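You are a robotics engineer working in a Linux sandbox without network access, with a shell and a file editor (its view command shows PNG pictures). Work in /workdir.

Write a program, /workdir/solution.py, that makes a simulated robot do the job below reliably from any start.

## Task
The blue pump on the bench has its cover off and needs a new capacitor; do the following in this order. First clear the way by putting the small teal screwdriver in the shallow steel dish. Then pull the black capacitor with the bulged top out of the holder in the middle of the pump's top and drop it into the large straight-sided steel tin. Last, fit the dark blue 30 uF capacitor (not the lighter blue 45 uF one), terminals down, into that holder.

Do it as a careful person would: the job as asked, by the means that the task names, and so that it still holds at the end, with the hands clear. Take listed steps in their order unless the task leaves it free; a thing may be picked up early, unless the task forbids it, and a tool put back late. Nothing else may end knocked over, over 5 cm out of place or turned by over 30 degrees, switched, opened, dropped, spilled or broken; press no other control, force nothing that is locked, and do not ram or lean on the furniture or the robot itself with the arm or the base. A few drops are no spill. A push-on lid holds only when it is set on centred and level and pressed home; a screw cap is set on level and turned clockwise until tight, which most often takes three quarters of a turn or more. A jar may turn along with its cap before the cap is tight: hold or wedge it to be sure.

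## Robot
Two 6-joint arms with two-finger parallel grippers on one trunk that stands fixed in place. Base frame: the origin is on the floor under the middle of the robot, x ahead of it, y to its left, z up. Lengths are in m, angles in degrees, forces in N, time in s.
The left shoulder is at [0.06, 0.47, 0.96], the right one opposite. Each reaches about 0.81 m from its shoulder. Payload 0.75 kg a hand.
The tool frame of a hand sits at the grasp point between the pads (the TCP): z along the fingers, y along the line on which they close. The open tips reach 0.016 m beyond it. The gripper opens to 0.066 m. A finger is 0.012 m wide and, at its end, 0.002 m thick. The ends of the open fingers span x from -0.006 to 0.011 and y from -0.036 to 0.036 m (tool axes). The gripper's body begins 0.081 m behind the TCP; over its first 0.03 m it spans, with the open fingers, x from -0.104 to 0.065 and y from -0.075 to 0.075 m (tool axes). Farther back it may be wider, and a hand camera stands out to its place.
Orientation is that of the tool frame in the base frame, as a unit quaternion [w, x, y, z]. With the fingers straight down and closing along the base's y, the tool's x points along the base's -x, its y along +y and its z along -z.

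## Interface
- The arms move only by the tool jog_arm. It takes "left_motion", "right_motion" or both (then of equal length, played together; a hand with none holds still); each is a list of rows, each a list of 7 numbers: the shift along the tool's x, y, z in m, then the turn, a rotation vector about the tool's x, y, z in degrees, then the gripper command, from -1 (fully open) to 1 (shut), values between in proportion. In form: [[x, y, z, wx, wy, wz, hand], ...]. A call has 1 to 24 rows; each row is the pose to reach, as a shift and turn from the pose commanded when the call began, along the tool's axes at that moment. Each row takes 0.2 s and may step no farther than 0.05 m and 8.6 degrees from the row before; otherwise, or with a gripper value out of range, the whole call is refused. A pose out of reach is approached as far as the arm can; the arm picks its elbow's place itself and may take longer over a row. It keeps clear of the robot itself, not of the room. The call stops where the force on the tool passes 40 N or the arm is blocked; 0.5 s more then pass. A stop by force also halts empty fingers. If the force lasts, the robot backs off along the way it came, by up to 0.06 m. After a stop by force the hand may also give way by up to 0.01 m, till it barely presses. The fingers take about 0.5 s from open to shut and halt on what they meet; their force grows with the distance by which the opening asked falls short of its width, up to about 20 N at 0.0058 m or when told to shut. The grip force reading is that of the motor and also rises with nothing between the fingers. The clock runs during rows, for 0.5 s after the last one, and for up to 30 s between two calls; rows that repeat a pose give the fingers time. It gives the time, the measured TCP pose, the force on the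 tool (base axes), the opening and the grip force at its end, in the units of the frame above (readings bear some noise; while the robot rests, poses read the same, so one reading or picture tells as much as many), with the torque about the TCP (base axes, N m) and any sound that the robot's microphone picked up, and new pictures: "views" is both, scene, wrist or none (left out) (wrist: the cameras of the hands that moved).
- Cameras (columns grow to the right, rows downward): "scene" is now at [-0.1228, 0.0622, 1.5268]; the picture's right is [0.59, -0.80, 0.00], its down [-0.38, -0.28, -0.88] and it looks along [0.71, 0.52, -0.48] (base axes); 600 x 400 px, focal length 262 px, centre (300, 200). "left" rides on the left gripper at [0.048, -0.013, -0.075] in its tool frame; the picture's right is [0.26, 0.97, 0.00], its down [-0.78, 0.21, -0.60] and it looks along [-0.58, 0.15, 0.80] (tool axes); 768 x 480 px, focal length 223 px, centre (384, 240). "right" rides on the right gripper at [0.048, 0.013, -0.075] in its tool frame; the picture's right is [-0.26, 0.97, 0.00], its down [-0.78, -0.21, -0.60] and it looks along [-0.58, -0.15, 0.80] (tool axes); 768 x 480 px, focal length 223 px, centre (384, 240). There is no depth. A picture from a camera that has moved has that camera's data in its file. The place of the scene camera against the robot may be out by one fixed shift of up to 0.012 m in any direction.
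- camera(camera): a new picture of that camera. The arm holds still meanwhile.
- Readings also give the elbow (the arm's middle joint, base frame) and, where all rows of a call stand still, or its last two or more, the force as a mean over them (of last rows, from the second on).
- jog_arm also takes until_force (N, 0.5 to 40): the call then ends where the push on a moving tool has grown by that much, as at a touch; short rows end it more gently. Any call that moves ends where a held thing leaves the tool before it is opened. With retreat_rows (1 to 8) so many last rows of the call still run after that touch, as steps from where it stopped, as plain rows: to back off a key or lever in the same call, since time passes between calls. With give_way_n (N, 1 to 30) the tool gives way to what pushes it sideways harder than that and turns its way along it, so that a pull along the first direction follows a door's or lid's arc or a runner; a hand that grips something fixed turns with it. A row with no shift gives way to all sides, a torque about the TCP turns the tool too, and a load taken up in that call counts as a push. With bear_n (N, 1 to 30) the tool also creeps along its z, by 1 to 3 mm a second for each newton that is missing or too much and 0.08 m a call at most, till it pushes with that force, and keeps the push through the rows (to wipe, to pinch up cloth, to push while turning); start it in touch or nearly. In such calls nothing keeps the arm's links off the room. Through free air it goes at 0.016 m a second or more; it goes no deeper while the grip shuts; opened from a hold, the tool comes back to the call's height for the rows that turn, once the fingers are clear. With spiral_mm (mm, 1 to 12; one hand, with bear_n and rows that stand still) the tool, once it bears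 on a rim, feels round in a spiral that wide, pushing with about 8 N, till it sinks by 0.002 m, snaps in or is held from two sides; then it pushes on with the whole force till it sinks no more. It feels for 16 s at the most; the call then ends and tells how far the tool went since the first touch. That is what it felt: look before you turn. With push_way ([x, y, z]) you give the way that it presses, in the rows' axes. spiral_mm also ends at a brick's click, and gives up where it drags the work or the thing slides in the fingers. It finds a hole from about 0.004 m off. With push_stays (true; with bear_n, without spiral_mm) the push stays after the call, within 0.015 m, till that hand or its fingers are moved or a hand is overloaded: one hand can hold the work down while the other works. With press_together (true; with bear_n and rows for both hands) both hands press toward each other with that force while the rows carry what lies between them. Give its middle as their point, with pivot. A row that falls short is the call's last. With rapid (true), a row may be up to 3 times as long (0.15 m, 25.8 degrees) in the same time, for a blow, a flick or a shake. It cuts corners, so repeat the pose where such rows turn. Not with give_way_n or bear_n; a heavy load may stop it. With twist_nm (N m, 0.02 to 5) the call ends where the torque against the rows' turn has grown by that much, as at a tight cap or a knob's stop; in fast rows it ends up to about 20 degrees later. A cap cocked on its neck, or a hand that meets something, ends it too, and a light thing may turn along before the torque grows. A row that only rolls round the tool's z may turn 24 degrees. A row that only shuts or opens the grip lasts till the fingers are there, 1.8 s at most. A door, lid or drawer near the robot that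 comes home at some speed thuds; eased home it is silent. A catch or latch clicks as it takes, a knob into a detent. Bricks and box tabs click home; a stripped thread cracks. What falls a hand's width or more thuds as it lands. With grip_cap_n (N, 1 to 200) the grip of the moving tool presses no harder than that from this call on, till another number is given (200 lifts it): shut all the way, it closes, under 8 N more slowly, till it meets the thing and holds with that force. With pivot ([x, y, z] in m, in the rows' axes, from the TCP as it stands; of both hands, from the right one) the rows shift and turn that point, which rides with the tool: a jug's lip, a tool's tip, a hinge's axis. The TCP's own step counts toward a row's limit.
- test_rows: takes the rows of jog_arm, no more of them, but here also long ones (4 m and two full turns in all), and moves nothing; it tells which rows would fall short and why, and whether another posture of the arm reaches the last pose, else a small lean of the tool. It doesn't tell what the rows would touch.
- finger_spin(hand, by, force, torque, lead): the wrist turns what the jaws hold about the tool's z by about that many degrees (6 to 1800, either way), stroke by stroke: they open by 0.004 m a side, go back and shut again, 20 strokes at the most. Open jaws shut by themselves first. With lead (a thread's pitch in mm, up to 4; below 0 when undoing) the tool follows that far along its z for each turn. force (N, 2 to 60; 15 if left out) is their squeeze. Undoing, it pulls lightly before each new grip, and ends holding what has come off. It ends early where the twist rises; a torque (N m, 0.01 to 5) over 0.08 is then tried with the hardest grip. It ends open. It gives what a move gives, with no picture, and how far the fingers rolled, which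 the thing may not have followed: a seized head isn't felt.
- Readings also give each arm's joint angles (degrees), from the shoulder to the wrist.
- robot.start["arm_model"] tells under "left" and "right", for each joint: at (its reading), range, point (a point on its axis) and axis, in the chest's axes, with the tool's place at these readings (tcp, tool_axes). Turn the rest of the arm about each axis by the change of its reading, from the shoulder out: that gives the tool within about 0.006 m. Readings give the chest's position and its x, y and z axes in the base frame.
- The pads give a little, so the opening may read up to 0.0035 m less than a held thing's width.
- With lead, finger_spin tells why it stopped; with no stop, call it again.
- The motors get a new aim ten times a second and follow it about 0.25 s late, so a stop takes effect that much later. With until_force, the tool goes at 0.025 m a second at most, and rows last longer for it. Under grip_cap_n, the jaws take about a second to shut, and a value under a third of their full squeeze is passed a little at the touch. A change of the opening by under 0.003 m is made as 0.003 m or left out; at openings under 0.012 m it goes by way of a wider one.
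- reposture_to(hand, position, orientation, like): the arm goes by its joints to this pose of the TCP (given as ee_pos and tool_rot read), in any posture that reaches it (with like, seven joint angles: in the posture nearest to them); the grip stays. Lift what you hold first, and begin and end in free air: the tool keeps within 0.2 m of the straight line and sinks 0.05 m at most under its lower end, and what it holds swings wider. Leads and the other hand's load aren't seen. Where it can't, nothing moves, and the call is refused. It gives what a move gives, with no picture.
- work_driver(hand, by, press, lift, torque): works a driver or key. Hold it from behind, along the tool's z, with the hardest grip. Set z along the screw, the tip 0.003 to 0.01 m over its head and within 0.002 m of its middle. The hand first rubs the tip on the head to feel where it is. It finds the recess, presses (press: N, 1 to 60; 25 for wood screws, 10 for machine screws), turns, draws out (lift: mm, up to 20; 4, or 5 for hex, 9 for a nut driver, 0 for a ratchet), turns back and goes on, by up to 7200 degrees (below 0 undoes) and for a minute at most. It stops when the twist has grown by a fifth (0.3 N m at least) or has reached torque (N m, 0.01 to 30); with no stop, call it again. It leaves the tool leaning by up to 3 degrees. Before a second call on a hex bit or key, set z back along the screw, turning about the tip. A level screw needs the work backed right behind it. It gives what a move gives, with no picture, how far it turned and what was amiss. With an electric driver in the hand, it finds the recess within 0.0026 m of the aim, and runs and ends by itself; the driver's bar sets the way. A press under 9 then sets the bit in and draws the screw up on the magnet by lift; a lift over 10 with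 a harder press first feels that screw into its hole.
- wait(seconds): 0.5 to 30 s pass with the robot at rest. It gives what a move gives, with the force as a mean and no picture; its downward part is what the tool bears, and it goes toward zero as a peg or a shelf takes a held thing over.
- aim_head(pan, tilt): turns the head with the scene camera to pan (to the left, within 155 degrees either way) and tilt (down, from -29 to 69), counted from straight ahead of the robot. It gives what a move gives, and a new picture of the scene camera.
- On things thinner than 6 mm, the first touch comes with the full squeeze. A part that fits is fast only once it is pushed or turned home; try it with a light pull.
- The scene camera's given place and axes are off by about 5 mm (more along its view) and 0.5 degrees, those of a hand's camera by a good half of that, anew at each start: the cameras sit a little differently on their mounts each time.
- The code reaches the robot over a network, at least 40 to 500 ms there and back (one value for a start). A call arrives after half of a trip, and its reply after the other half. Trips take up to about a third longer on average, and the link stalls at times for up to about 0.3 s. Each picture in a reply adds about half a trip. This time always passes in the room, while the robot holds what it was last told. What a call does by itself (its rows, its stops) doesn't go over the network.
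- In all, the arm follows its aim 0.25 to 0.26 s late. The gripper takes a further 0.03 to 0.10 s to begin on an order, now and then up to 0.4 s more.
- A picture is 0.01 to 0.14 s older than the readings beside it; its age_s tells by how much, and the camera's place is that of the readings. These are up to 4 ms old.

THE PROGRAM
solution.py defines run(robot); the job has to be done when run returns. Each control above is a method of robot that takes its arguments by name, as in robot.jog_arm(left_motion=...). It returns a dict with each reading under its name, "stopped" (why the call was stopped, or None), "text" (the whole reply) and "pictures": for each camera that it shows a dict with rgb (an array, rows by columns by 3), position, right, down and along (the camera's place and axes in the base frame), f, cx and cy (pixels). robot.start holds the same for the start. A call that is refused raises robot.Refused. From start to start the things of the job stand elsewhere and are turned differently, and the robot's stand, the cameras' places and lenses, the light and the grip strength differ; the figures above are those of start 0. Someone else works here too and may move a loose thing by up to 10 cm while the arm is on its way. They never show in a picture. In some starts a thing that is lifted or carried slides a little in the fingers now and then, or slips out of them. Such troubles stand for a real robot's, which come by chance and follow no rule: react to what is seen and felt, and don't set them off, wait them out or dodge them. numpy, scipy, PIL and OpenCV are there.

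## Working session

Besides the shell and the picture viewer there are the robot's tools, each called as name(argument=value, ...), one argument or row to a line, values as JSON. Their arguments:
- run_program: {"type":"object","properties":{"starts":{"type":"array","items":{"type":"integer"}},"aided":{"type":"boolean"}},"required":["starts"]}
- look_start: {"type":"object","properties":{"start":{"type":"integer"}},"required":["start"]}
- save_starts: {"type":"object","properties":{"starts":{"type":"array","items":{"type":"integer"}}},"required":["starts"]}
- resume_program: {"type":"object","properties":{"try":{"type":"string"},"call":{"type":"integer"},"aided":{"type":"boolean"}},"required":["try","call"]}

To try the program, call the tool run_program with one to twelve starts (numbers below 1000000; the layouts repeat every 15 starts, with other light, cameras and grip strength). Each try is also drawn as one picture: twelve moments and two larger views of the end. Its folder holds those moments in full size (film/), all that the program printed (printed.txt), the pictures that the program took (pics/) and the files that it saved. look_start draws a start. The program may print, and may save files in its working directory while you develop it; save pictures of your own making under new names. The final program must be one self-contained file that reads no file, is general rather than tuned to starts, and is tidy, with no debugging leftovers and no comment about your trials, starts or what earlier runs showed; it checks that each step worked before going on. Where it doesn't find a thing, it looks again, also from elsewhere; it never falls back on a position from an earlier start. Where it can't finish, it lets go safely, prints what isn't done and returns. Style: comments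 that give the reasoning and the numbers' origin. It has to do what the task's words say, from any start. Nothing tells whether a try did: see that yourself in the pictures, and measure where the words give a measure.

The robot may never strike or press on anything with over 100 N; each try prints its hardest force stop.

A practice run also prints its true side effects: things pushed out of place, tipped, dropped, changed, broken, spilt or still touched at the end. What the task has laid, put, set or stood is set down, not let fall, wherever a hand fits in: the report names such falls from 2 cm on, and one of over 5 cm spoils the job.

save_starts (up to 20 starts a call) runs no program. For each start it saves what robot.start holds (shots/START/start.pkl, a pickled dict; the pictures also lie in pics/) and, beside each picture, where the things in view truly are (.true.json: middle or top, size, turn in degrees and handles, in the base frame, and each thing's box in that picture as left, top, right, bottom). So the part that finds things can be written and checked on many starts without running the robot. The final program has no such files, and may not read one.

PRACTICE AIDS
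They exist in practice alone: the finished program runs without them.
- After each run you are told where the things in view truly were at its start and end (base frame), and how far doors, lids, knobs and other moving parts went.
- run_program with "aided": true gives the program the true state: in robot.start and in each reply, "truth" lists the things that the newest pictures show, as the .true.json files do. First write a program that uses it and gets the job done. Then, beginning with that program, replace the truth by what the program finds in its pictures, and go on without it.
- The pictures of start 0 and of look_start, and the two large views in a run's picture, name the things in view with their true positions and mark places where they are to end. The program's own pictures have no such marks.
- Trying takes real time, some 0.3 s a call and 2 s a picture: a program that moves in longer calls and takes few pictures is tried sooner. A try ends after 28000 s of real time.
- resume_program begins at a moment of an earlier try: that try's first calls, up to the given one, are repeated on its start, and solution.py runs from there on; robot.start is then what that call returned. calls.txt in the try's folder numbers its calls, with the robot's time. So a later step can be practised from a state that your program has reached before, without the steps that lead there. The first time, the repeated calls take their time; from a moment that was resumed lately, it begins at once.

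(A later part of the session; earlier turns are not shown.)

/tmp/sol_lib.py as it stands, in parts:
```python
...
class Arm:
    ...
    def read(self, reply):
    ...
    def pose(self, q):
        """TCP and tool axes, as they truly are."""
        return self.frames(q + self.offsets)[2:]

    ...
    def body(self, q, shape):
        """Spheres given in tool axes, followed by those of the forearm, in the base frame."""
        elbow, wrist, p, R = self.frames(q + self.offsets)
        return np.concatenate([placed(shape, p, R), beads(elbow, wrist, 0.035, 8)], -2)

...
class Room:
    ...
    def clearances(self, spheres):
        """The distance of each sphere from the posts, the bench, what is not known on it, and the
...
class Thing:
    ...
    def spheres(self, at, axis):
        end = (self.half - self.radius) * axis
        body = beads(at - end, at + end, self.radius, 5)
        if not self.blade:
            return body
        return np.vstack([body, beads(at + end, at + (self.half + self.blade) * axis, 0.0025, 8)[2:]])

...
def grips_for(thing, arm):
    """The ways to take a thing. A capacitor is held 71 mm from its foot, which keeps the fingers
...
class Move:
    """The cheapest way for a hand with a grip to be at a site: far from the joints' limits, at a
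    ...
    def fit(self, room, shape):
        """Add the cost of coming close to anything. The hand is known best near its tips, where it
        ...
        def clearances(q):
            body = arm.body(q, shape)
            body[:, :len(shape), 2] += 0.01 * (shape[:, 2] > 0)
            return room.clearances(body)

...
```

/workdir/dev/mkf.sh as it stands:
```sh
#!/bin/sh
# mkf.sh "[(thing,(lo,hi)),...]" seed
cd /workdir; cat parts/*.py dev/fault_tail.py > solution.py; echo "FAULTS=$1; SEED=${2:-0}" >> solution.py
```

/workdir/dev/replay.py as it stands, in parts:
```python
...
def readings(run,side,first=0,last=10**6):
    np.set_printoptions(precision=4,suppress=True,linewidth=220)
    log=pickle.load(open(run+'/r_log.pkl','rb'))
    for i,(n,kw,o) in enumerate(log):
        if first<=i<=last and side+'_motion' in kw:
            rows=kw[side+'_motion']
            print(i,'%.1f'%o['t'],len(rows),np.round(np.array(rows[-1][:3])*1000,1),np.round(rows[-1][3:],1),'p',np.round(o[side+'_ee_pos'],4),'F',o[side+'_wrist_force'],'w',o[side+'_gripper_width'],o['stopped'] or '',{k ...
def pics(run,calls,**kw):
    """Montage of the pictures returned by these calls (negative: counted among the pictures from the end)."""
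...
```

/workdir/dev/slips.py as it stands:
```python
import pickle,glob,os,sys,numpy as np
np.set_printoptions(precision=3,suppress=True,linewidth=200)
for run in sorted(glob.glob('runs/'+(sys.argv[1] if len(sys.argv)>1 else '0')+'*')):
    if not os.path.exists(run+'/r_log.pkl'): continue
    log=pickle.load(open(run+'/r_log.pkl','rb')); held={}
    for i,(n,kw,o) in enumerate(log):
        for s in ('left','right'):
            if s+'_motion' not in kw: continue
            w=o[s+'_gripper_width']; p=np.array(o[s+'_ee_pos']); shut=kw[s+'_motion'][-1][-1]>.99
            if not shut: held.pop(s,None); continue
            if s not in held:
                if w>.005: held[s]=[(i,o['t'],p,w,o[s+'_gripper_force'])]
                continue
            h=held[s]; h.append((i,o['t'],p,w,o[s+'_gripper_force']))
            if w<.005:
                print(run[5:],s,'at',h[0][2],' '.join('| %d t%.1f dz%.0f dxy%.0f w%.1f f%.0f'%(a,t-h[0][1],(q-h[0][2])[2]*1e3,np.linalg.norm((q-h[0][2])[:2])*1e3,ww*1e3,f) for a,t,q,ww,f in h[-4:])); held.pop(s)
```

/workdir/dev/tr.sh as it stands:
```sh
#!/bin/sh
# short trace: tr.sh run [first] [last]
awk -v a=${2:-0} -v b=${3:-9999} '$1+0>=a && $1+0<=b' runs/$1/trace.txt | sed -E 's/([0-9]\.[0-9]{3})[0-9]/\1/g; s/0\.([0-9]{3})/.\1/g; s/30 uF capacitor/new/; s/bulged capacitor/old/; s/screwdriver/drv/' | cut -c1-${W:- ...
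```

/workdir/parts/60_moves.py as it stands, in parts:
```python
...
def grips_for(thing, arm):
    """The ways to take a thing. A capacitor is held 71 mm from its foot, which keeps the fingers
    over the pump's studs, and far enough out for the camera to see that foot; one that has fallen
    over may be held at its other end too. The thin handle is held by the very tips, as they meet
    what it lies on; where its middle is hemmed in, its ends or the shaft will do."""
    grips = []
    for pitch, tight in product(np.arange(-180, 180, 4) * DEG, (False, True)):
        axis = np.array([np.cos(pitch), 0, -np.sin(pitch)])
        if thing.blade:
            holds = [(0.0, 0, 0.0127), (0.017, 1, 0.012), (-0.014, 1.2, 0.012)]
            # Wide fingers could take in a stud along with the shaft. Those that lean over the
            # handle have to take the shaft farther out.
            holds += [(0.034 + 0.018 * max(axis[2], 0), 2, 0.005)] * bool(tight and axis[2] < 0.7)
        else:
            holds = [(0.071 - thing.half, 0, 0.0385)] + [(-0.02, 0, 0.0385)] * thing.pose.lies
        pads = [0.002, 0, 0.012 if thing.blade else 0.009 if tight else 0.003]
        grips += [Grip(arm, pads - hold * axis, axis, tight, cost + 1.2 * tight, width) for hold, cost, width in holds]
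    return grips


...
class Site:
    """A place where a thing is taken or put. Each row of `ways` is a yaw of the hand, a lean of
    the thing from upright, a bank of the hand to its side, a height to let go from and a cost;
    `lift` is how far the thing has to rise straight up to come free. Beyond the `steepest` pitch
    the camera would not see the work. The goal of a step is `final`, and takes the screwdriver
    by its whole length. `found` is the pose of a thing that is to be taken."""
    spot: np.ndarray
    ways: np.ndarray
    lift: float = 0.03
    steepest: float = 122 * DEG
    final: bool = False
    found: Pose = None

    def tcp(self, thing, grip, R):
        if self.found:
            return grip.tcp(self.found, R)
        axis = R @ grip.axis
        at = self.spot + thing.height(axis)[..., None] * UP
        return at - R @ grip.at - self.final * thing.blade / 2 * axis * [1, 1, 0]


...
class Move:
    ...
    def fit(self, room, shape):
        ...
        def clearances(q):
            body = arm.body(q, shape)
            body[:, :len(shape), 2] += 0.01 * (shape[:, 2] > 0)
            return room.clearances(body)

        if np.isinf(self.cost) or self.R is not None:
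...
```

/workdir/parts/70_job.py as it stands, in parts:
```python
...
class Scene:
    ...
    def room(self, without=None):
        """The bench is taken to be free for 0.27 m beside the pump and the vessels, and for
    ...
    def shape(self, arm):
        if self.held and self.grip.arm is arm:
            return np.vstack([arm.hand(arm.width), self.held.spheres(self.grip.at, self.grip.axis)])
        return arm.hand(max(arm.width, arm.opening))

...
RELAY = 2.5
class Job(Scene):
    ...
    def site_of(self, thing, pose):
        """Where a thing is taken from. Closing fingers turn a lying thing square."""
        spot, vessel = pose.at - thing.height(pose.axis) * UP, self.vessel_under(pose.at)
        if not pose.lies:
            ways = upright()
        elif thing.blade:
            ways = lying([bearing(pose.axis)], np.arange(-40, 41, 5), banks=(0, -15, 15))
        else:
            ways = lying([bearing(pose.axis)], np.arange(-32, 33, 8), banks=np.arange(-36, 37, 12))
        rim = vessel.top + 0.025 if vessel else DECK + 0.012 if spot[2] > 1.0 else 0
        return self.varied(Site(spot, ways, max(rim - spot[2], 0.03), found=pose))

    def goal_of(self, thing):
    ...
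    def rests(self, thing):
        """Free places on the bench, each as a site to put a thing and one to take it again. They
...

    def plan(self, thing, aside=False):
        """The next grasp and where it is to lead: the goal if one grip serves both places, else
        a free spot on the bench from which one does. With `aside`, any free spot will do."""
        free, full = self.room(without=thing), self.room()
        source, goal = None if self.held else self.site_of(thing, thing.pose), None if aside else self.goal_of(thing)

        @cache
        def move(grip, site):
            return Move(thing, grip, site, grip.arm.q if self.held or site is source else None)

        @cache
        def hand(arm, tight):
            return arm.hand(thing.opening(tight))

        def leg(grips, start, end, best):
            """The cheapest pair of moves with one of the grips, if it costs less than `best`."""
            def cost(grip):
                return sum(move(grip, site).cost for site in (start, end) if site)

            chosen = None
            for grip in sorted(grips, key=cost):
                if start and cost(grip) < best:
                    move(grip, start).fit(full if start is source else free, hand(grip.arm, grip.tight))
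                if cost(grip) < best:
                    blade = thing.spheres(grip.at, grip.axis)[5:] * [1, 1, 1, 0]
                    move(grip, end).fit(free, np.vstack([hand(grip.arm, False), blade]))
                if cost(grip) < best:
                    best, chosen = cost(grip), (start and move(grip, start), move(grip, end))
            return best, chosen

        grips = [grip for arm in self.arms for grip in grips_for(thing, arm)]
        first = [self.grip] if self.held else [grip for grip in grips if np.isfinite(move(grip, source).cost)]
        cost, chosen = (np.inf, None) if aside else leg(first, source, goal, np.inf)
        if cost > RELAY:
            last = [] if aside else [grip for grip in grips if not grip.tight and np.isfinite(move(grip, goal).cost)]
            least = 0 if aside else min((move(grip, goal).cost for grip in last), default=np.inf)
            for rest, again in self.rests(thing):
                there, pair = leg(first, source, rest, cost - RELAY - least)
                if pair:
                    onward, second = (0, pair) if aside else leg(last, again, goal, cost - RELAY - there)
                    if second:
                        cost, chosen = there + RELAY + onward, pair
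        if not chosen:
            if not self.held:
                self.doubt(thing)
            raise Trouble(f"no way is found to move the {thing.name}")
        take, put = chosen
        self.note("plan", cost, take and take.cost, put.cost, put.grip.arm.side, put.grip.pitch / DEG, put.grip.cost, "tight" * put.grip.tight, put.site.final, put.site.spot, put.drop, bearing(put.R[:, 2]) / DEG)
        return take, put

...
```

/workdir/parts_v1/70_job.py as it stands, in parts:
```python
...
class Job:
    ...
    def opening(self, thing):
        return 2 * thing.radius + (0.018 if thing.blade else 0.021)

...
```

```bash
cd /workdir && cat > /tmp/e.py <<'EOF'
from dev.ed import sub
import re
s=open('parts/70_job.py').read()
a=s.index('    def plan(self, thing, aside=False):'); b=s.index('        if not chosen:\n            if not self.held:')
s=s[:a]+'''    def plan(self, thing, aside=False):
        """The next grasp and where it is to lead: the goal if one grip serves both places, else a
        free spot on the bench from which one does, else one where the goal's hand can take the
        thing at all. With `aside`, any free spot will do."""
        free, full = self.room(without=thing), self.room()
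        source = None if self.held else self.site_of(thing, thing.pose)

        @cache
        def move(grip, site):
            return Move(thing, grip, site, grip.arm.q if self.held or site is source else None)

        @cache
        def hand(arm, tight):
            return arm.hand(thing.opening(tight))

        def leg(grips, start, end, bound):
            """The cheapest pair of moves with one of the grips, if it costs less than `bound`."""
            def cost(grip):
                return sum(move(grip, site).cost for site in (start, end) if site)

            best = np.inf, None
            for grip in sorted(grips, key=cost):
                if start and cost(grip) < bound:
                    move(grip, start).fit(full if start is source else free, hand(grip.arm, grip.tight))
                if cost(grip) < bound:
                    blade = thing.spheres(grip.at, grip.axis)[5:] * [1, 1, 1, 0]
                    move(grip, end).fit(free, np.vstack([hand(grip.arm, False), blade]))
                if cost(grip) < bound:
                    bound, best = cost(grip), (cost(grip), (start and move(grip, start), move(grip, end)))
            return best

        def relay(onward, bound=np.inf, least=0.0):
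            """The cheapest leg to a free spot, with the `onward` cost from there; that is `least` or more."""
            best = None
            for rest, again in self.rests(thing):
                cost, pair = leg(first, source, rest, bound - least)
                cost += onward(again, bound - cost) if pair else 0
                if cost < bound:
                    bound, best = cost, pair
            return best

        grips = [grip for arm in self.arms for grip in grips_for(thing, arm)]
        first = [self.grip] if self.held else [grip for grip in grips if np.isfinite(move(grip, source).cost)]
        if aside:
            cost, chosen = 0, relay(lambda again, bound: 0)
        else:
            goal = self.goal_of(thing)
            cost, chosen = leg(first, source, goal, np.inf)
        if cost > RELAY:
            last = [grip for grip in grips if not grip.tight and np.isfinite(move(grip, goal).cost)]
            least = min((move(grip, goal).cost for grip in last), default=np.inf)
            handy = [grip for grip in grips if not grip.tight and grip.arm in {other.arm for other in last}]
            chosen = (relay(lambda again, bound: leg(last, again, goal, bound)[0], cost - RELAY, least) or chosen
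                      or relay(lambda again, bound: leg(handy, None, again, bound)[0]))
'''+s[b:]
open('parts/70_job.py','w').write(s)
sub('60','''    by its whole length. `found` is the pose of a thing that is to be taken."""''','''    by its whole length. `found` is the pose of a thing that is to be taken. If that would roll
    aside, the fingers may wedge in by as much as it will `give`."""''')
sub('60','''    found: Pose = None
''','''    found: Pose = None
    give: float = 0.0
''')
sub('60','''            body = arm.body(q, shape)
            body[:, :len(shape), 2] += 0.01 * (shape[:, 2] > 0)
''','''            body = arm.body(q, shape)
            body[:, :len(shape), 2] += 0.01 * (shape[:, 2] > 0)
            body[:, :len(shape), 3] -= self.site.give * (shape[:, 2] > -0.03) * self.grip.tight
''')
sub('70','''found=pose))''','''found=pose, give=0.006 * (pose.lies and not thing.blade)))''')
sub('60','''            holds = [(0.071 - thing.half, 0, 0.0385)] + [(-0.02, 0, 0.0385)] * thing.pose.lies
''','''            top = 0.02 if thing.vessel and thing.pose.lies else 0.071 - thing.half
            holds = [(top, 0, 0.0385)] + [(-0.02, 0, 0.0385)] * thing.pose.lies
''')
EOF
python3 /tmp/e.py; 
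(V=1 python3 -m dev.mc nb 5 0 7 10 13 > /tmp/a.txt &  V=1 python3 -m dev.mc nb 5 1 2 6 9 > /tmp/b.txt; wait); cat /tmp/a.txt /tmp/b.txt | grep -E "NONE| of |tight|[3-9][0-9]s"
```

```text
0 uv [ -41 -147] hd 149 gap 22 l hold 0.028 tight pitch 45 6.3+1.0  20s
10 uv [  31 -284] hd -136 gap 64 l hold 0.029 tight pitch 61 6.0+2.4  6s
10 uv [  -1 -149] hd -73 gap 16 l hold 0.030 tight pitch 85 5.0+2.1 relay 7s
13 uv [-83 136] hd 77 gap 15 l hold 0.029 tight pitch 70 5.6+2.4  8s
13 uv [   8 -113] hd 0 gap 0 l hold 0.030 tight pitch 54 6.1+2.6 relay 7s
13 uv [-81 118] hd -113 gap 5 l hold 0.029 tight pitch 59 5.8+1.8  7s
0 of 20
1 uv [-77 -98] hd 117 gap 4 r hold 0.030 tight pitch 54 6.1+2.0 relay 23s
1 uv [  37 -233] hd -61 gap 72 r hold 0.029 tight pitch 61 3.9+3.0  18s
2 uv [-122   62] hd 33 gap 14 l hold 0.029 tight pitch 61 5.3+2.6  12s
2 uv [  63 -140] hd 130 gap 20 NONE 8s
6 uv [  51 -245] hd 79 gap 73 NONE 10s
6 uv [  -4 -163] hd 81 gap 9 l hold -0.021 tight pitch 61 5.2+1.9 relay 7s
9 uv [-106  -83] hd -66 gap 11 l hold 0.028 tight pitch 59 7.1+1.0  18s
2 of 20
```

```bash
cd /workdir && cat > /tmp/e.py <<'EOF'
from dev.ed import sub
sub('60','''            body[:, :len(shape), 3] -= self.site.give * (shape[:, 2] > -0.03) * self.grip.tight
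''','')
sub('60','''        lowest = clearances(np.array([option[1][0] for option in self.options])).min(1)
        for (cost, q, R, drop), gap in zip(self.options, lowest):
            if cost < self.cost and gap > 0.002:
                gaps = clearances(q)
                cost += 3 * np.maximum(1 - gaps / wanted, 0).max() ** 2
                if gaps.min() > 0.002 and cost < self.cost:
''','''        least = 0.002 - self.site.give * np.r_[shape[:, 2] > -0.03, np.zeros(8)]
        lowest = clearances(np.array([option[1][0] for option in self.options]))
        for (cost, q, R, drop), free in zip(self.options, (lowest > least).all(1)):
            if cost < self.cost and free:
                gaps = clearances(q)
                cost += 3 * np.maximum(1 - gaps / wanted, 0).max() ** 2
                if (gaps > least).all() and cost < self.cost:
''')
sub('70','''            handy = [grip for grip in grips if not grip.tight and grip.arm in {other.arm for other in last}]
''','''            hands, holds = {grip.arm for grip in last}, {tuple(grip.at) for grip in last}
            handy = [grip for grip in grips if not grip.tight and (grip.arm in hands or tuple(grip.at) in holds)]
''')
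sub('70','''        free spot on the bench from which one does, else one where the goal's hand can take the
        thing at all. With `aside`, any free spot will do."""''','''        free spot on the bench from which one does, else one that at least suits the goal's hand or
        its hold. With `aside`, any free spot will do."""''')
EOF
python3 /tmp/e.py; 
(V=1 python3 -m dev.mc nb 5 0 7 10 13 > /tmp/a.txt &  V=1 python3 -m dev.mc nb 5 1 2 6 9 > /tmp/b.txt; wait); cat /tmp/a.txt /tmp/b.txt | grep -E "NONE| of |tight|[3-9][0-9]s| [5-9]\..\+"
```

```text
0 uv [ -41 -147] hd 149 gap 22 l hold 0.029 tight pitch 70 7.5+1.8  25s
10 uv [  31 -284] hd -136 gap 64 l hold 0.027  pitch 61 5.7+2.6  4s
10 uv [  -1 -149] hd -73 gap 16 l hold 0.026  pitch 53 7.6+0.6  5s
13 uv [-83 136] hd 77 gap 15 l hold 0.027  pitch 70 5.5+2.6  11s
13 uv [   8 -113] hd 0 gap 0 l hold 0.030 tight pitch 54 8.2+2.6 relay 9s
13 uv [-81 118] hd -113 gap 5 l hold 0.026  pitch 56 7.1+1.0  11s
0 of 20
1 uv [-77 -98] hd 117 gap 4 r hold 0.030 tight pitch 54 7.4+2.0 relay 26s
1 uv [-152  133] hd -80 gap 73 l hold 0.026  pitch 59 5.1+0.6  10s
2 uv [-122   62] hd 33 gap 14 l hold 0.029 tight pitch 61 6.3+2.6  11s
2 uv [  63 -140] hd 130 gap 20 NONE 8s
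6 uv [  -4 -163] hd 81 gap 9 l hold -0.022  pitch 61 6.6+1.3 relay 9s
9 uv [-106  -83] hd -66 gap 11 l hold 0.027  pitch 70 8.1+1.7  20s
1 of 20
```

```bash
cd /workdir && sh dev/mkf.sh "[(1,(0.12,0.5))]" 1 && python3 -c "import solution" && python3 -m dev.sim 0 6 12 | cut -c1-250
```

```text
0 scr l 60/49>102/59 1.6+0.3 d0 g33 | bul l 72/40>-84/40 0.6+0.8 d30 g33 | 30  l 102/35>72/35 0.8+0.2 d0 g26 out -0.13 rows 284 cpu 4
6 scr l 9/46>-18/56 1.5+0.4 d0 g31 | bul l -12/40>-48/40 0.6+0.9 d30 g30 | 30  l 12/31>-59/31 2.7+0.4 d0 g8[ -8   0 -12] out -0.15 rows 288 cpu 6
12 scr l 9/42>-29/52 1.5+0.5 d0 g29 | bul l -18/40>36/40 0.6+0.1 via [0.37 0.11] | bul r 90/44>-54/44 0.8+0.8 d30 g30 | 30  l -6/44>-54/44 1.2+0.4 d0 g22[ -2  -6 -10] out -0.15 rows 425 cpu 8
```

run_program(
  starts=[0,1,3,6,12],
  aided=true,
)

```text
start 0: the program ran to its end; ended at 462 s after 188 calls; force stops 0; side effects: none; picture: runs/027_start0/film.png
truly, at the start (base frame, m): small screwdriver middle [0.321, 0.775, 1.1], turned -135.0 degrees; nut dish middle [0.375, 0.585, 0.801], turned -53.0 degrees; bulged capacitor middle [0.318, 0.841, 1.094], turned 175.0 degrees; scrap tin middle [0.53, 0.479, 0.825], turned -46.0 degrees; new dark blue thirty microfarad capacitor middle [0.532, 0.788, 0.822], turned -93.0 degrees; blue submersible pump middle [0.292, 0.87, 0.947], turned 135.0 degrees; blue pump cord middle [0.226, 1.003, 0.897]; blue pump plug middle [0.005, 1.065, 0.95], turned 135.0 degrees
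truly, at the end (base frame, m): small screwdriver middle [0.372, 0.585, 0.801], turned -79.0 degrees; nut dish middle [0.375, 0.585, 0.801], turned -53.0 degrees; bulged capacitor middle [0.528, 0.49, 0.804], turned -164.0 degrees; scrap tin middle [0.529, 0.483, 0.825], turned -46.0 degrees; new dark blue thirty microfarad capacitor middle [0.317, 0.842, 1.091], turned -133.0 degrees
truly, parts that move: blue pump impeller turns from 0 (shut) to 360 (open) degrees: 0 at the start, 0 to 0 on the way, 0 at the end; vice jaw slides from 0 (shut) to 80 (open) mm: 0 at the start, 0 to 0 on the way, 0 at the end; inner race of the new bearing turns from 0 (shut) to 360 (open) degrees: -0 at the start, -0 to -0 on the way, -0 at the end
FAULTS [(1, 0.193)]
Trying again, as the left arm was stopped in row 3 (left hand): the held thing left the tool; the commanded pose is now the measured one.
Trying again, as the left arm was stopped in row 3 (left hand): the held thing left the tool; the commanded pose is now the measured one.
Trying again, as the left arm was stopped in row 3 (left hand): the held thing left the tool; the commanded pose is now the measured one.
Trying again, as the left arm was stopped: FAULT.
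Trying again, as the bulged capacitor has moved.
Trying again, as the bulged capacitor has moved.
Trying again, as the bulged capacitor has moved.
Trying again, as the bulged capacitor has moved.
All three steps are done.

start 1: the program ran to its end; ended at 265 s after 162 calls; force stops 0; side effects: none; picture: runs/027_start1/film.png
truly, at the start (base frame, m): small screwdriver middle [0.475, 0.021, 1.1], turned 180.0 degrees; nut dish middle [0.379, -0.133, 0.801], turned 3.0 degrees; bulged capacitor middle [0.52, 0.07, 1.094], turned 130.0 degrees; scrap tin middle [0.406, -0.333, 0.825], turned -50.0 degrees; new dark blue thirty microfarad capacitor middle [0.556, -0.172, 0.822], turned 130.0 degrees; vice jaw middle [0.42, -0.705, 0.85], slid to 0.0 (shut 0.0, open 0.08); blue pump cord middle [0.569, 0.25, 0.897]
truly, at the end (base frame, m): small screwdriver middle [0.38, -0.132, 0.801], turned 136.0 degrees; nut dish middle [0.379, -0.133, 0.801], turned 3.0 degrees; bulged capacitor middle [0.402, -0.355, 0.832], turned 100.0 degrees; scrap tin middle [0.406, -0.334, 0.825], turned -50.0 degrees; new dark blue thirty microfarad capacitor middle [0.52, 0.071, 1.091], turned 20.0 degrees; blue pump plug middle [0.456, 0.45, 0.95], turned 90.0 degrees; oil jug middle [0.502, 0.55, 0.838], turned 90.0 degrees; blue pump cord middle [0.569, 0.25, 0.897]; vice jaw middle [0.42, -0.705, 0.85], slid to 0.0 (shut 0.0, open 0.08)
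truly, parts that move: vice jaw slides from 0 (shut) to 80 (open) mm: 0 at the start, 0 to 0 on the way, 0 at the end; blue pump impeller turns from 0 (shut) to 360 (open) degrees: 0 at the start, 0 to 0 on the way, 0 at the end; orange breaker lever turns from -32 (shut) to 32 (open) degrees: -32 at the start, -32 to -32 on the way, -32 at the end; inner race of the new bearing turns from 0 (shut) to 360 (open) degrees: -0 at the start, -0 to -0 on the way, -0 at the end
FAULTS [(1, 0.498)]
Trying again, as the left arm was stopped: FAULT.
All three steps are done.

start 3: the program ran to its end; ended at 1047 s after 439 calls; force stops 0; side effects: none; picture: runs/027_start3/film.png
truly, at the start (base frame, m): small screwdriver middle [0.475, 0.021, 1.1], turned 180.0 degrees; nut dish middle [0.365, -0.116, 0.801], turned -84.0 degrees; bulged capacitor middle [0.52, 0.07, 1.094], turned 130.0 degrees; scrap tin middle [0.403, -0.315, 0.825], turned 131.0 degrees; new dark blue thirty microfarad capacitor middle [0.567, -0.152, 0.822], turned 26.0 degrees; vice jaw middle [0.42, -0.705, 0.85], slid to 0.0 (shut 0.0, open 0.08); blue pump cord middle [0.569, 0.25, 0.897]
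truly, at the end (base frame, m): small screwdriver middle [0.363, -0.122, 0.801], turned 173.0 degrees; nut dish middle [0.365, -0.116, 0.801], turned -84.0 degrees; bulged capacitor middle [0.415, -0.32, 0.804], turned -126.0 degrees; scrap tin middle [0.408, -0.318, 0.825], turned 131.0 degrees; new dark blue thirty microfarad capacitor middle [0.52, 0.07, 1.091], turned -73.0 degrees; blue pump plug middle [0.456, 0.45, 0.95], turned 90.0 degrees; oil jug middle [0.502, 0.55, 0.838], turned 90.0 degrees; blue pump cord middle [0.569, 0.25, 0.897]; vice jaw middle [0.42, -0.705, 0.85], slid to 0.0 (shut 0.0, open 0.08)
truly, parts that move: vice jaw slides from 0 (shut) to 80 (open) mm: 0 at the start, 0 to 0 on the way, 0 at the end; blue pump impeller turns from 0 (shut) to 360 (open) degrees: 0 at the start, 0 to 0 on the way, 0 at the end; orange breaker lever turns from -32 (shut) to 32 (open) degrees: -32 at the start, -32 to -32 on the way, -32 at the end; inner race of the new bearing turns from 0 (shut) to 360 (open) degrees: -0 at the start, -0 to -0 on the way, -0 at the end
FAULTS [(1, 0.389)]
Trying again, as the fingers have missed the screwdriver.
Trying again, as the right arm was stopped: FAULT.
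Trying again, as the right arm was stopped in row 3 (right hand): the held thing left the tool; the commanded pose is now the measured one.
Trying again, as no way is found to move the bulged capacitor.
Trying again, as no way is found to move the bulged capacitor.
Trying again, as the bulged capacitor is not where it was.
Trying again, as the bulged capacitor is not where it was.
Trying again, as the bulged capacitor is not where it was.
Trying again, as the bulged capacitor is not where it was.
Trying again, as the search did not find the bulged capacitor.
All three steps are done.

start 6: the program ran to its end; ended at 578 s after 243 calls; force stops 0; side effects: none; picture: runs/027_start6/film.png
truly, at the start (base frame, m): small screwdriver middle [0.525, 0.171, 1.1], turned 180.0 degrees; nut dish middle [0.459, 0.029, 0.801], turned -93.0 degrees; bulged capacitor middle [0.57, 0.22, 1.094], turned 130.0 degrees; scrap tin middle [0.419, -0.146, 0.825], turned 70.0 degrees; new dark blue thirty microfarad capacitor middle [0.608, 0.075, 0.822], turned -82.0 degrees; vice jaw middle [0.47, -0.555, 0.85], slid to 0.0 (shut 0.0, open 0.08); vice screw bar middle [0.47, -0.63, 0.826], turned to -0.0 degrees (shut 0.0, open 200.0); blue pump cord middle [0.619, 0.4, 0.897]; blue submersible pump middle [0.572, 0.259, 0.947], turned 90.0 degrees
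truly, at the end (base frame, m): small screwdriver middle [0.473, 0.049, 0.801], turned 154.0 degrees; nut dish middle [0.459, 0.029, 0.801], turned -93.0 degrees; bulged capacitor middle [0.688, 0.192, 0.8], turned 130.0 degrees; scrap tin middle [0.419, -0.146, 0.825], turned 70.0 degrees; new dark blue thirty microfarad capacitor middle [0.694, 0.026, 0.8], turned 103.0 degrees; blue pump capacitor holder top [0.57, 0.22, 1.049], turned 90.0 degrees; blue pump plug middle [0.506, 0.6, 0.95], turned 90.0 degrees; vice jaw middle [0.47, -0.555, 0.85], slid to 0.0 (shut 0.0, open 0.08); blue pump cord middle [0.619, 0.4, 0.897]; blue submersible pump middle [0.572, 0.259, 0.947], turned 90.0 degrees; vice screw bar middle [0.47, -0.63, 0.826], turned to -0.0 degrees (shut 0.0, open 200.0)
truly, parts that move: vice jaw slides from 0 (shut) to 80 (open) mm: 0 at the start, 0 to 0 on the way, 0 at the end; vice screw bar turns from 0 (shut) to 200 (open) degrees: -0 at the start, -0 to -0 on the way, -0 at the end; blue pump impeller turns from 0 (shut) to 360 (open) degrees: 0 at the start, 0 to 0 on the way, -0 at the end
FAULTS [(1, 0.418)]
Trying again, as the left arm was stopped: FAULT.
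Trying again, as the search did not find the bulged capacitor.
Trying again, as the search did not find the bulged capacitor.
Trying again, as the search did not find the bulged capacitor.
Not done: drop the bulged capacitor into the tin; fit the 30 uF capacitor.

start 12: the program ran to its end; ended at 362 s after 180 calls; force stops 0; side effects: none; picture: runs/027_start12/film.png
truly, at the start (base frame, m): small screwdriver middle [0.475, 0.121, 1.1], turned 180.0 degrees; nut dish middle [0.393, -0.057, 0.801], turned 72.0 degrees; bulged capacitor middle [0.52, 0.17, 1.094], turned 130.0 degrees; scrap tin middle [0.421, -0.231, 0.825], turned 91.0 degrees; new dark blue thirty microfarad capacitor middle [0.541, -0.017, 0.822], turned 43.0 degrees; vice jaw middle [0.42, -0.605, 0.85], slid to 0.0 (shut 0.0, open 0.08); blue pump cord middle [0.569, 0.35, 0.897]; vice screw bar middle [0.42, -0.68, 0.826], turned to -0.0 degrees (shut 0.0, open 200.0); blue submersible pump middle [0.522, 0.209, 0.947], turned 90.0 degrees
truly, at the end (base frame, m): small screwdriver middle [0.396, -0.088, 0.801], turned -155.0 degrees; nut dish middle [0.392, -0.058, 0.801], turned 73.0 degrees; bulged capacitor middle [0.436, -0.244, 0.804], turned 45.0 degrees; scrap tin middle [0.428, -0.239, 0.825], turned 91.0 degrees; new dark blue thirty microfarad capacitor middle [0.519, 0.171, 1.091], turned -9.0 degrees; blue pump plug middle [0.456, 0.55, 0.95], turned 90.0 degrees; blue pump cord middle [0.569, 0.35, 0.897]; vice jaw middle [0.42, -0.605, 0.85], slid to 0.0 (shut 0.0, open 0.08); blue submersible pump middle [0.522, 0.209, 0.947], turned 90.0 degrees; oil jug middle [0.502, 0.65, 0.838], turned 90.0 degrees; vice screw bar middle [0.42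, -0.68, 0.826], turned to -0.0 degrees (shut 0.0, open 200.0)
truly, parts that move: vice jaw slides from 0 (shut) to 80 (open) mm: 0 at the start, 0 to 0 on the way, 0 at the end; vice screw bar turns from 0 (shut) to 200 (open) degrees: -0 at the start, -0 to -0 on the way, -0 at the end; blue pump impeller turns from 0 (shut) to 360 (open) degrees: 0 at the start, 0 to 0 on the way, 0 at the end; inner race of the new bearing turns from 0 (shut) to 360 (open) degrees: -0 at the start, -0 to -0 on the way, -0 at the end
FAULTS [(1, 0.452)]
Trying again, as the left arm was stopped: FAULT.
Trying again, as the bulged capacitor has moved.
Trying again, as the bulged capacitor has moved.
Trying again, as the bulged capacitor has moved.
All three steps are done.
```

```bash
cd /workdir && python3 dev/slips.py 027 | cut -c1-200; W=150 dev/tr.sh 027_start0 5 135 | grep -vE "deck|drv \(|old \(|holder|tin |dish |vessel"
```

```text
027_start0 left at [0.319 0.838 1.129] | 39 t0.0 dz0 dxy0 w39.6 f20 | 40 t1.9 dz30 dxy0 w0.0 f14
027_start0 left at [0.318 0.837 1.128] | 53 t0.0 dz0 dxy0 w39.6 f20 | 54 t1.9 dz30 dxy1 w0.0 f16
027_start0 left at [0.307 0.843 1.124] | 69 t0.0 dz0 dxy0 w39.8 f20 | 70 t1.1 dz27 dxy1 w39.8 f20 | 72 t3.2 dz56 dxy2 w0.0 f15
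027_start0 left at [0.307 0.844 1.124] | 84 t1.2 dz30 dxy1 w39.1 f20 | 86 t2.5 dz62 dxy1 w39.1 f19 | 87 t3.8 dz130 dxy60 w39.1 f19 | 88 t6.8 dz110 dxy79 w0.0 f16
027_start1 left at [0.518 0.072 1.117] | 45 t5.6 dz118 dxy48 w39.5 f24 | 46 t8.3 dz87 dxy138 w39.5 f24 | 47 t10.3 dz8 dxy144 w39.5 f24 | 48 t13.9 dz-96 dxy137 w0.0 f17
027_start12 left at [0.519 0.171 1.109] | 59 t2.5 dz54 dxy2 w39.5 f33 | 60 t4.1 dz85 dxy2 w39.5 f33 | 61 t6.0 dz60 dxy217 w39.5 f33 | 62 t10.0 dz-80 dxy196 w0.0 f26
027_start3 right at [0.513 0.062 1.13 ] | 63 t2.3 dz30 dxy2 w39.4 f33 | 65 t3.9 dz60 dxy3 w39.4 f33 | 66 t6.1 dz183 dxy135 w39.4 f33 | 67 t9.6 dz102 dxy145 w0.0 f26
027_start3 right at [ 0.559 -0.059  0.811] | 88 t0.0 dz0 dxy0 w39.7 f33 | 89 t1.4 dz17 dxy2 w39.7 f33 | 90 t2.5 dz32 dxy0 w39.7 f33 | 92 t5.0 dz144 dxy39 w0.0 f26
027_start6 left at [0.566 0.229 1.129] | 45 t1.4 dz27 dxy2 w39.3 f33 | 47 t3.1 dz55 dxy2 w39.3 f33 | 48 t5.1 dz182 dxy46 w39.3 f33 | 49 t9.0 dz95 dxy144 w0.0 f26
5 drv 2 (0.89 [.337 .779 1.099] [.743 .669 .000])
5 plan 2.11 1.76 0.35 left 140.00 0.00  True [.376 .583 .792] 0.00 96.00
7 drv 2 (0.88 [.332 .781 1.099] [.694 .719 .000])
7 plan 1.90 1.55 0.35 left 140.00 0.00  True [.376 .583 .792] 0.00 96.00
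10 drv 2 (0.89 [.333 .783 1.099] [.743 .669 .000])
12 drv 2 (0.90 [.332 .783 1.099] [.743 .669 .000])
17 slid 0.00
17 plan 0.54 None 0.54 left 140.00 0.00  True [.376 .583 .792] 0.00 96.00
20 plan 0.37 None 0.37 left 140.00 0.00  True [.368 .578 .792] 0.00 102.00
28 plan 1.58 0.78 0.80 left 40.00 0.00  True [.525 .467 .785] 0.03 -84.00
31 plan 1.45 0.65 0.80 left 40.00 0.00  True [.525 .467 .785] 0.03 -84.00
40 trouble the left arm was stopped in row 3 (left hand): the held thing left the tool; the commanded pose is now the measured one
42 plan 1.45 0.63 0.81 left 40.00 0.00  True [.525 .467 .785] 0.03 -84.00
44 plan 1.49 0.66 0.84 left 40.00 0.00  True [.525 .467 .785] 0.03 -84.00
54 trouble the left arm was stopped in row 3 (left hand): the held thing left the tool; the commanded pose is now the measured one
56 plan 1.45 0.63 0.82 left 40.00 0.00  True [.525 .467 .785] 0.03 -78.00
58 plan 1.65 0.79 0.86 left 40.00 0.00  True [.525 .467 .785] 0.03 72.00
71 load 0.84 [-.021 .000 .021] [.782 .031 -.622]
71 slid -0.81
72 trouble the left arm was stopped in row 3 (left hand): the held thing left the tool; the commanded pose is now the measured one
74 plan 1.52 0.72 0.80 left 44.00 0.00  True [.525 .467 .785] 0.03 60.00
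76 plan 1.59 0.79 0.80 left 44.00 0.00  True [.525 .467 .785] 0.03 66.00
85 load 0.98 [-.025 .000 .028] [.733 .042 -.678]
85 slid 8.08
86 plan 1.08 None 1.08 left 42.81 0.00  True [.525 .467 .785] 0.03 -80.24
88 trouble the left arm was stopped: FAULT
94 old 5 (0.39 [.263 .826 1.103] [.178 -.984 .000])
94 old 5 (0.77 [.369 .723 .783] [.504 -.863 -.000])
94 plan 4.12 2.91 1.22 left 28.00 0.00  True [.525 .467 .785] 0.05 -78.00
98 old 8 (0.84 [.363 .721 .803] [.515 -.856 .003])
98 plan 4.29 2.85 1.44 left 28.00 0.00  True [.525 .467 .785] 0.03 78.00
100 old 9 (0.74 [.368 .716 .799] [-.501 .863 .049])
100 trouble the old has moved
101 plan 4.48 3.21 1.27 left -152.00 0.00  True [.525 .467 .785] 0.05 84.00
103 old 8 (0.76 [.364 .725 .799] [.474 -.880 -.028])
103 plan 4.36 2.88 1.48 left 28.00 0.00  True [.525 .467 .785] 0.03 54.00
105 old 8 (0.73 [.370 .715 .801] [-.487 .871 .050])
105 trouble the old has moved
106 plan 4.27 2.97 1.30 left -152.00 0.00  True [.525 .467 .785] 0.05 66.00
108 old 8 (0.77 [.364 .725 .799] [.490 -.870 -.029])
108 plan 4.04 2.81 1.24 left 28.00 0.00  True [.525 .467 .785] 0.05 78.00
112 old 8 (0.80 [.362 .724 .797] [.511 -.859 -.010])
114 old 7 (0.77 [.368 .716 .799] [-.512 .858 .003])
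114 trouble the old has moved
115 plan 4.11 2.86 1.25 left -152.00 0.00  True [.525 .467 .785] 0.05 -84.00
117 old 8 (0.81 [.364 .726 .800] [.466 -.884 -.023])
117 plan 4.17 2.74 1.43 left 28.00 0.00  True [.525 .467 .785] 0.03 78.00
120 old 8 (0.77 [.363 .724 .799] [.500 -.865 -.004])
122 old 7 (0.71 [.370 .716 .801] [-.476 .878 .035])
122 trouble the old has moved
123 plan 3.99 2.74 1.25 left -152.00 0.00  True [.525 .467 .785] 0.05 -78.00
125 old 7 (0.81 [.363 .721 .804] [.494 -.869 -.000])
125 plan 3.91 2.68 1.23 left 28.00 0.00  True [.525 .467 .785] 0.05 84.00
128 old 8 (0.79 [.365 .722 .799] [.459 -.887 -.036])
130 old 7 (0.72 [.365 .720 .800] [.489 -.871 -.004])
```

```bash
cd /workdir && python3 -c "
from dev.replay import *
readings('runs/027_start0','left',33,41); print(); readings('runs/027_start0','left',50,55); print(); readings('runs/027_start0','left',66,73);print(); readings('runs/026_start0','left',39,47)
pics('runs/027_start0',[35,44,58,71,74,85],cols=3,scale=.6)
"; grep -E "^(3[0-9]|4[0-9]) (holder|deck)" runs/027_start0/trace.txt | cut -c1-130
```

```text
33 46.0 1 [ 11.8  -1.  -19.2] [-0.4  2.4 -0.3 -0.8] p [0.3094 0.8054 1.172 ] F [1.4, 3.8, -7.3] w 0.0607  
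35 47.7 4 [-23.9   1.3  53.1] [ 0.5 -2.3  1.  -0.8] p [0.3166 0.8271 1.14  ] F [0.6, -0.5, 7.0] w 0.0607  
37 49.1 2 [-1.  -1.3 12.7] [-0.9 -0.2 -0.3 -0.8] p [0.317  0.8358 1.1315] F [-1.2, -4.6, 2.4] w 0.0607  
38 49.8 1 [-2.   2.3  2.8] [ 0.1  0.6  0.1 -0.8] p [0.3186 0.8373 1.1302] F [0.4, 0.1, 6.8] w 0.0607  
39 51.4 4 [0. 0. 0.] [0. 0. 0. 1.] p [0.3191 0.8376 1.1293] F [2.1, 1.7, 9.3] w 0.0396  
40 53.3 3 [ 28.7  -1.8 -20.5] [ 0.2  0.4 -0.4  1. ] p [0.3191 0.8373 1.159 ] F [-2.9, 0.3, -1.5] w 0.0 stopped in row 3 (left hand): the held thing left the tool; the commanded pose is now the measured one 
41 55.1 4 [0. 0. 0.] [ 0.   0.   0.  -0.8] p [0.3193 0.8372 1.1589] F [-0.7, -1.4, -1.0] w 0.0614  

50 64.0 2 [ 6.4 -0.1 10.2] [-0.4  0.7 -0.3 -0.8] p [0.318  0.8385 1.1341] F [-6.6, -10.0, -5.0] w 0.061  
51 64.8 1 [ -0.8  -1.3 -10.7] [-0.3  1.1  0.1 -0.8] p [0.3173 0.837  1.1314] F [9.5, 10.4, 6.0] w 0.061  
52 65.5 1 [-11.    3.2  14.3] [ 0.5 -1.9  0.5 -0.8] p [0.3177 0.8364 1.1292] F [-3.5, -2.8, 1.8] w 0.061  
53 67.1 4 [0. 0. 0.] [0. 0. 0. 1.] p [0.3177 0.8369 1.1282] F [-0.2, -2.3, 4.4] w 0.0396  
54 69.0 3 [ 28.1  -1.8 -20. ] [ 0.2  0.3 -0.3  1. ] p [0.3167 0.8372 1.1584] F [-2.2, 0.4, -0.6] w 0.0 stopped in row 3 (left hand): the held thing left the tool; the commanded pose is now the measured one 
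55 70.8 4 [0. 0. 0.] [ 0.   0.   0.  -0.8] p [0.317  0.8369 1.1582] F [-0.5, -1.2, -1.1] w 0.0614  

67 92.1 2 [-1.2  0.6 12.2] [ 0.2 -0.2 -0.1 -0.8] p [0.3055 0.8432 1.1274] F [-1.1, 0.4, 7.3] w 0.061  
68 92.9 1 [-1.9  1.3  2.6] [-0.1  0.1 -0.2 -0.8] p [0.3072 0.8423 1.1242] F [-0.9, 0.2, 6.9] w 0.061  
69 94.5 4 [0. 0. 0.] [0. 0. 0. 1.] p [0.3072 0.8428 1.124 ] F [-3.3, -5.0, 0.3] w 0.0398  
70 95.6 3 [ 35.2   0.2 -33.8] [1.  1.8 1.1 1. ] p [0.308  0.8427 1.1506] F [0.7, 2.1, -9.3] w 0.0398  
72 97.7 3 [13.3 -7.1 -5.3] [-0.6 -1.4 -1.   1. ] p [0.3057 0.8434 1.1803] F [-0.5, 1.1, -0.1] w 0.0 stopped in row 3 (left hand): the held thing left the tool; the commanded pose is now the measured one 
73 99.4 4 [0. 0. 0.] [ 0.   0.   0.  -0.8] p [0.3056 0.8434 1.1803] F [-0.6, 0.5, -0.8] w 0.0612  

39 67.5 1 [  4.8   2.3 -14.6] [ 0.8  1.6  0.6 -0.8] p [0.3013 0.8364 1.1377] F [5.3, 13.5, 5.8] w 0.061  
41 68.7 1 [-1.9 -1.1 21. ] [-0.3 -0.9 -0.3 -0.8] p [0.3074 0.842  1.1323] F [-6.3, -10.2, -5.2] w 0.061  
42 69.5 1 [-10.6   2.5   6. ] [-0.3 -0.7 -0.4 -0.8] p [0.3081 0.8421 1.1249] F [0.8, 1.2, 6.5] w 0.061  
43 71.0 4 [0. 0. 0.] [0. 0. 0. 1.] p [0.3083 0.8422 1.1245] F [-1.9, 1.6, 5.2] w 0.0396  
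44 72.2 3 [ 34.8  -1.  -33.6] [0.6 2.  0.6 1. ] p [0.3079 0.8423 1.1524] F [0.7, 2.6, -10.3] w 0.0396  
46 73.5 3 [14.4 -2.5 -3.1] [-0.5 -1.7 -0.5  1. ] p [0.3075 0.8401 1.1797] F [-6.2, -10.0, -10.4] w 0.0396  
47 74.8 3 [ 57.1  59.3 -54.2] [-0.2  2.1  0.2  1. ] p [0.3494 0.7941 1.2418] F [1.1, 2.8, -8.1] w 0.0393  
31 deck 0.75 [0.3216 0.8349 1.0897] [0.0025 -0.0069 1.0000] [0.0 0.4 -0.2 -2.5 1.9 -0.7]
31 holder bulged capacitor 0.96 [-0.0001 0.0002 -0.0031] [0.0032 0.0027 1.0000]
34 deck 0.85 [0.3205 0.8371 1.0940] [-0.0038 -0.0024 1.0000] [0.0 0.6 -0.6 -2.2 1.9 -1.0]
34 holder bulged capacitor 0.91 [-0.0003 -0.0003 -0.0026] [0.0017 0.0076 1.0000]
36 deck 0.85 [0.3194 0.8380 1.0929] [-0.0058 0.0042 1.0000] [0.0 0.7 -0.6 -2.1 1.9 -1.3]
36 holder bulged capacitor 0.88 [-0.0000 -0.0002 -0.0034] [0.0105 0.0155 0.9998]
44 deck 0.76 [0.3217 0.8375 1.0917] [0.0084 -0.0151 0.9999] [0.0039 0.7182 -0.5893 -1.8747 1.9646 -1.4177]
44 holder bulged capacitor 0.96 [-0.0005 0.0005 -0.0023] [-0.0007 0.0060 1.0000]
47 deck 0.85 [0.3186 0.8394 1.0941] [-0.0052 -0.0040 1.0000] [0.0 0.9 -0.8 -1.5 2.2 -2.1]
47 holder bulged capacitor 0.89 [-0.0002 0.0008 -0.0031] [0.0011 0.0092 1.0000]
49 deck 0.87 [0.3178 0.8394 1.0929] [-0.0016 0.0067 1.0000] [0.0 0.9 -0.8 -1.3 2.4 -2.3]
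49 holder bulged capacitor 0.89 [-0.0005 0.0005 -0.0034] [0.0087 0.0152 0.9998]Traceback (most recent call last):
  File "<string>", line 4, in <module>
    pics('runs/027_start0',[35,44,58,71,74,85],cols=3,scale=.6)
    ~~~~^^^^^^^^^^^^^^^^^^^^^^^^^^^^^^^^^^^^^^^^^^^^^^^^^^^^^^^
  File "/workdir/dev/replay.py", line 42, in pics
    a=np.array(list(log[c][2]['pictures'].values())[0]['rgb']).copy()
               ~~~~~~~~~~~~~~~~~~~~~~~~~~~~~~~~~~~~^^^
IndexError: list index out of range
```

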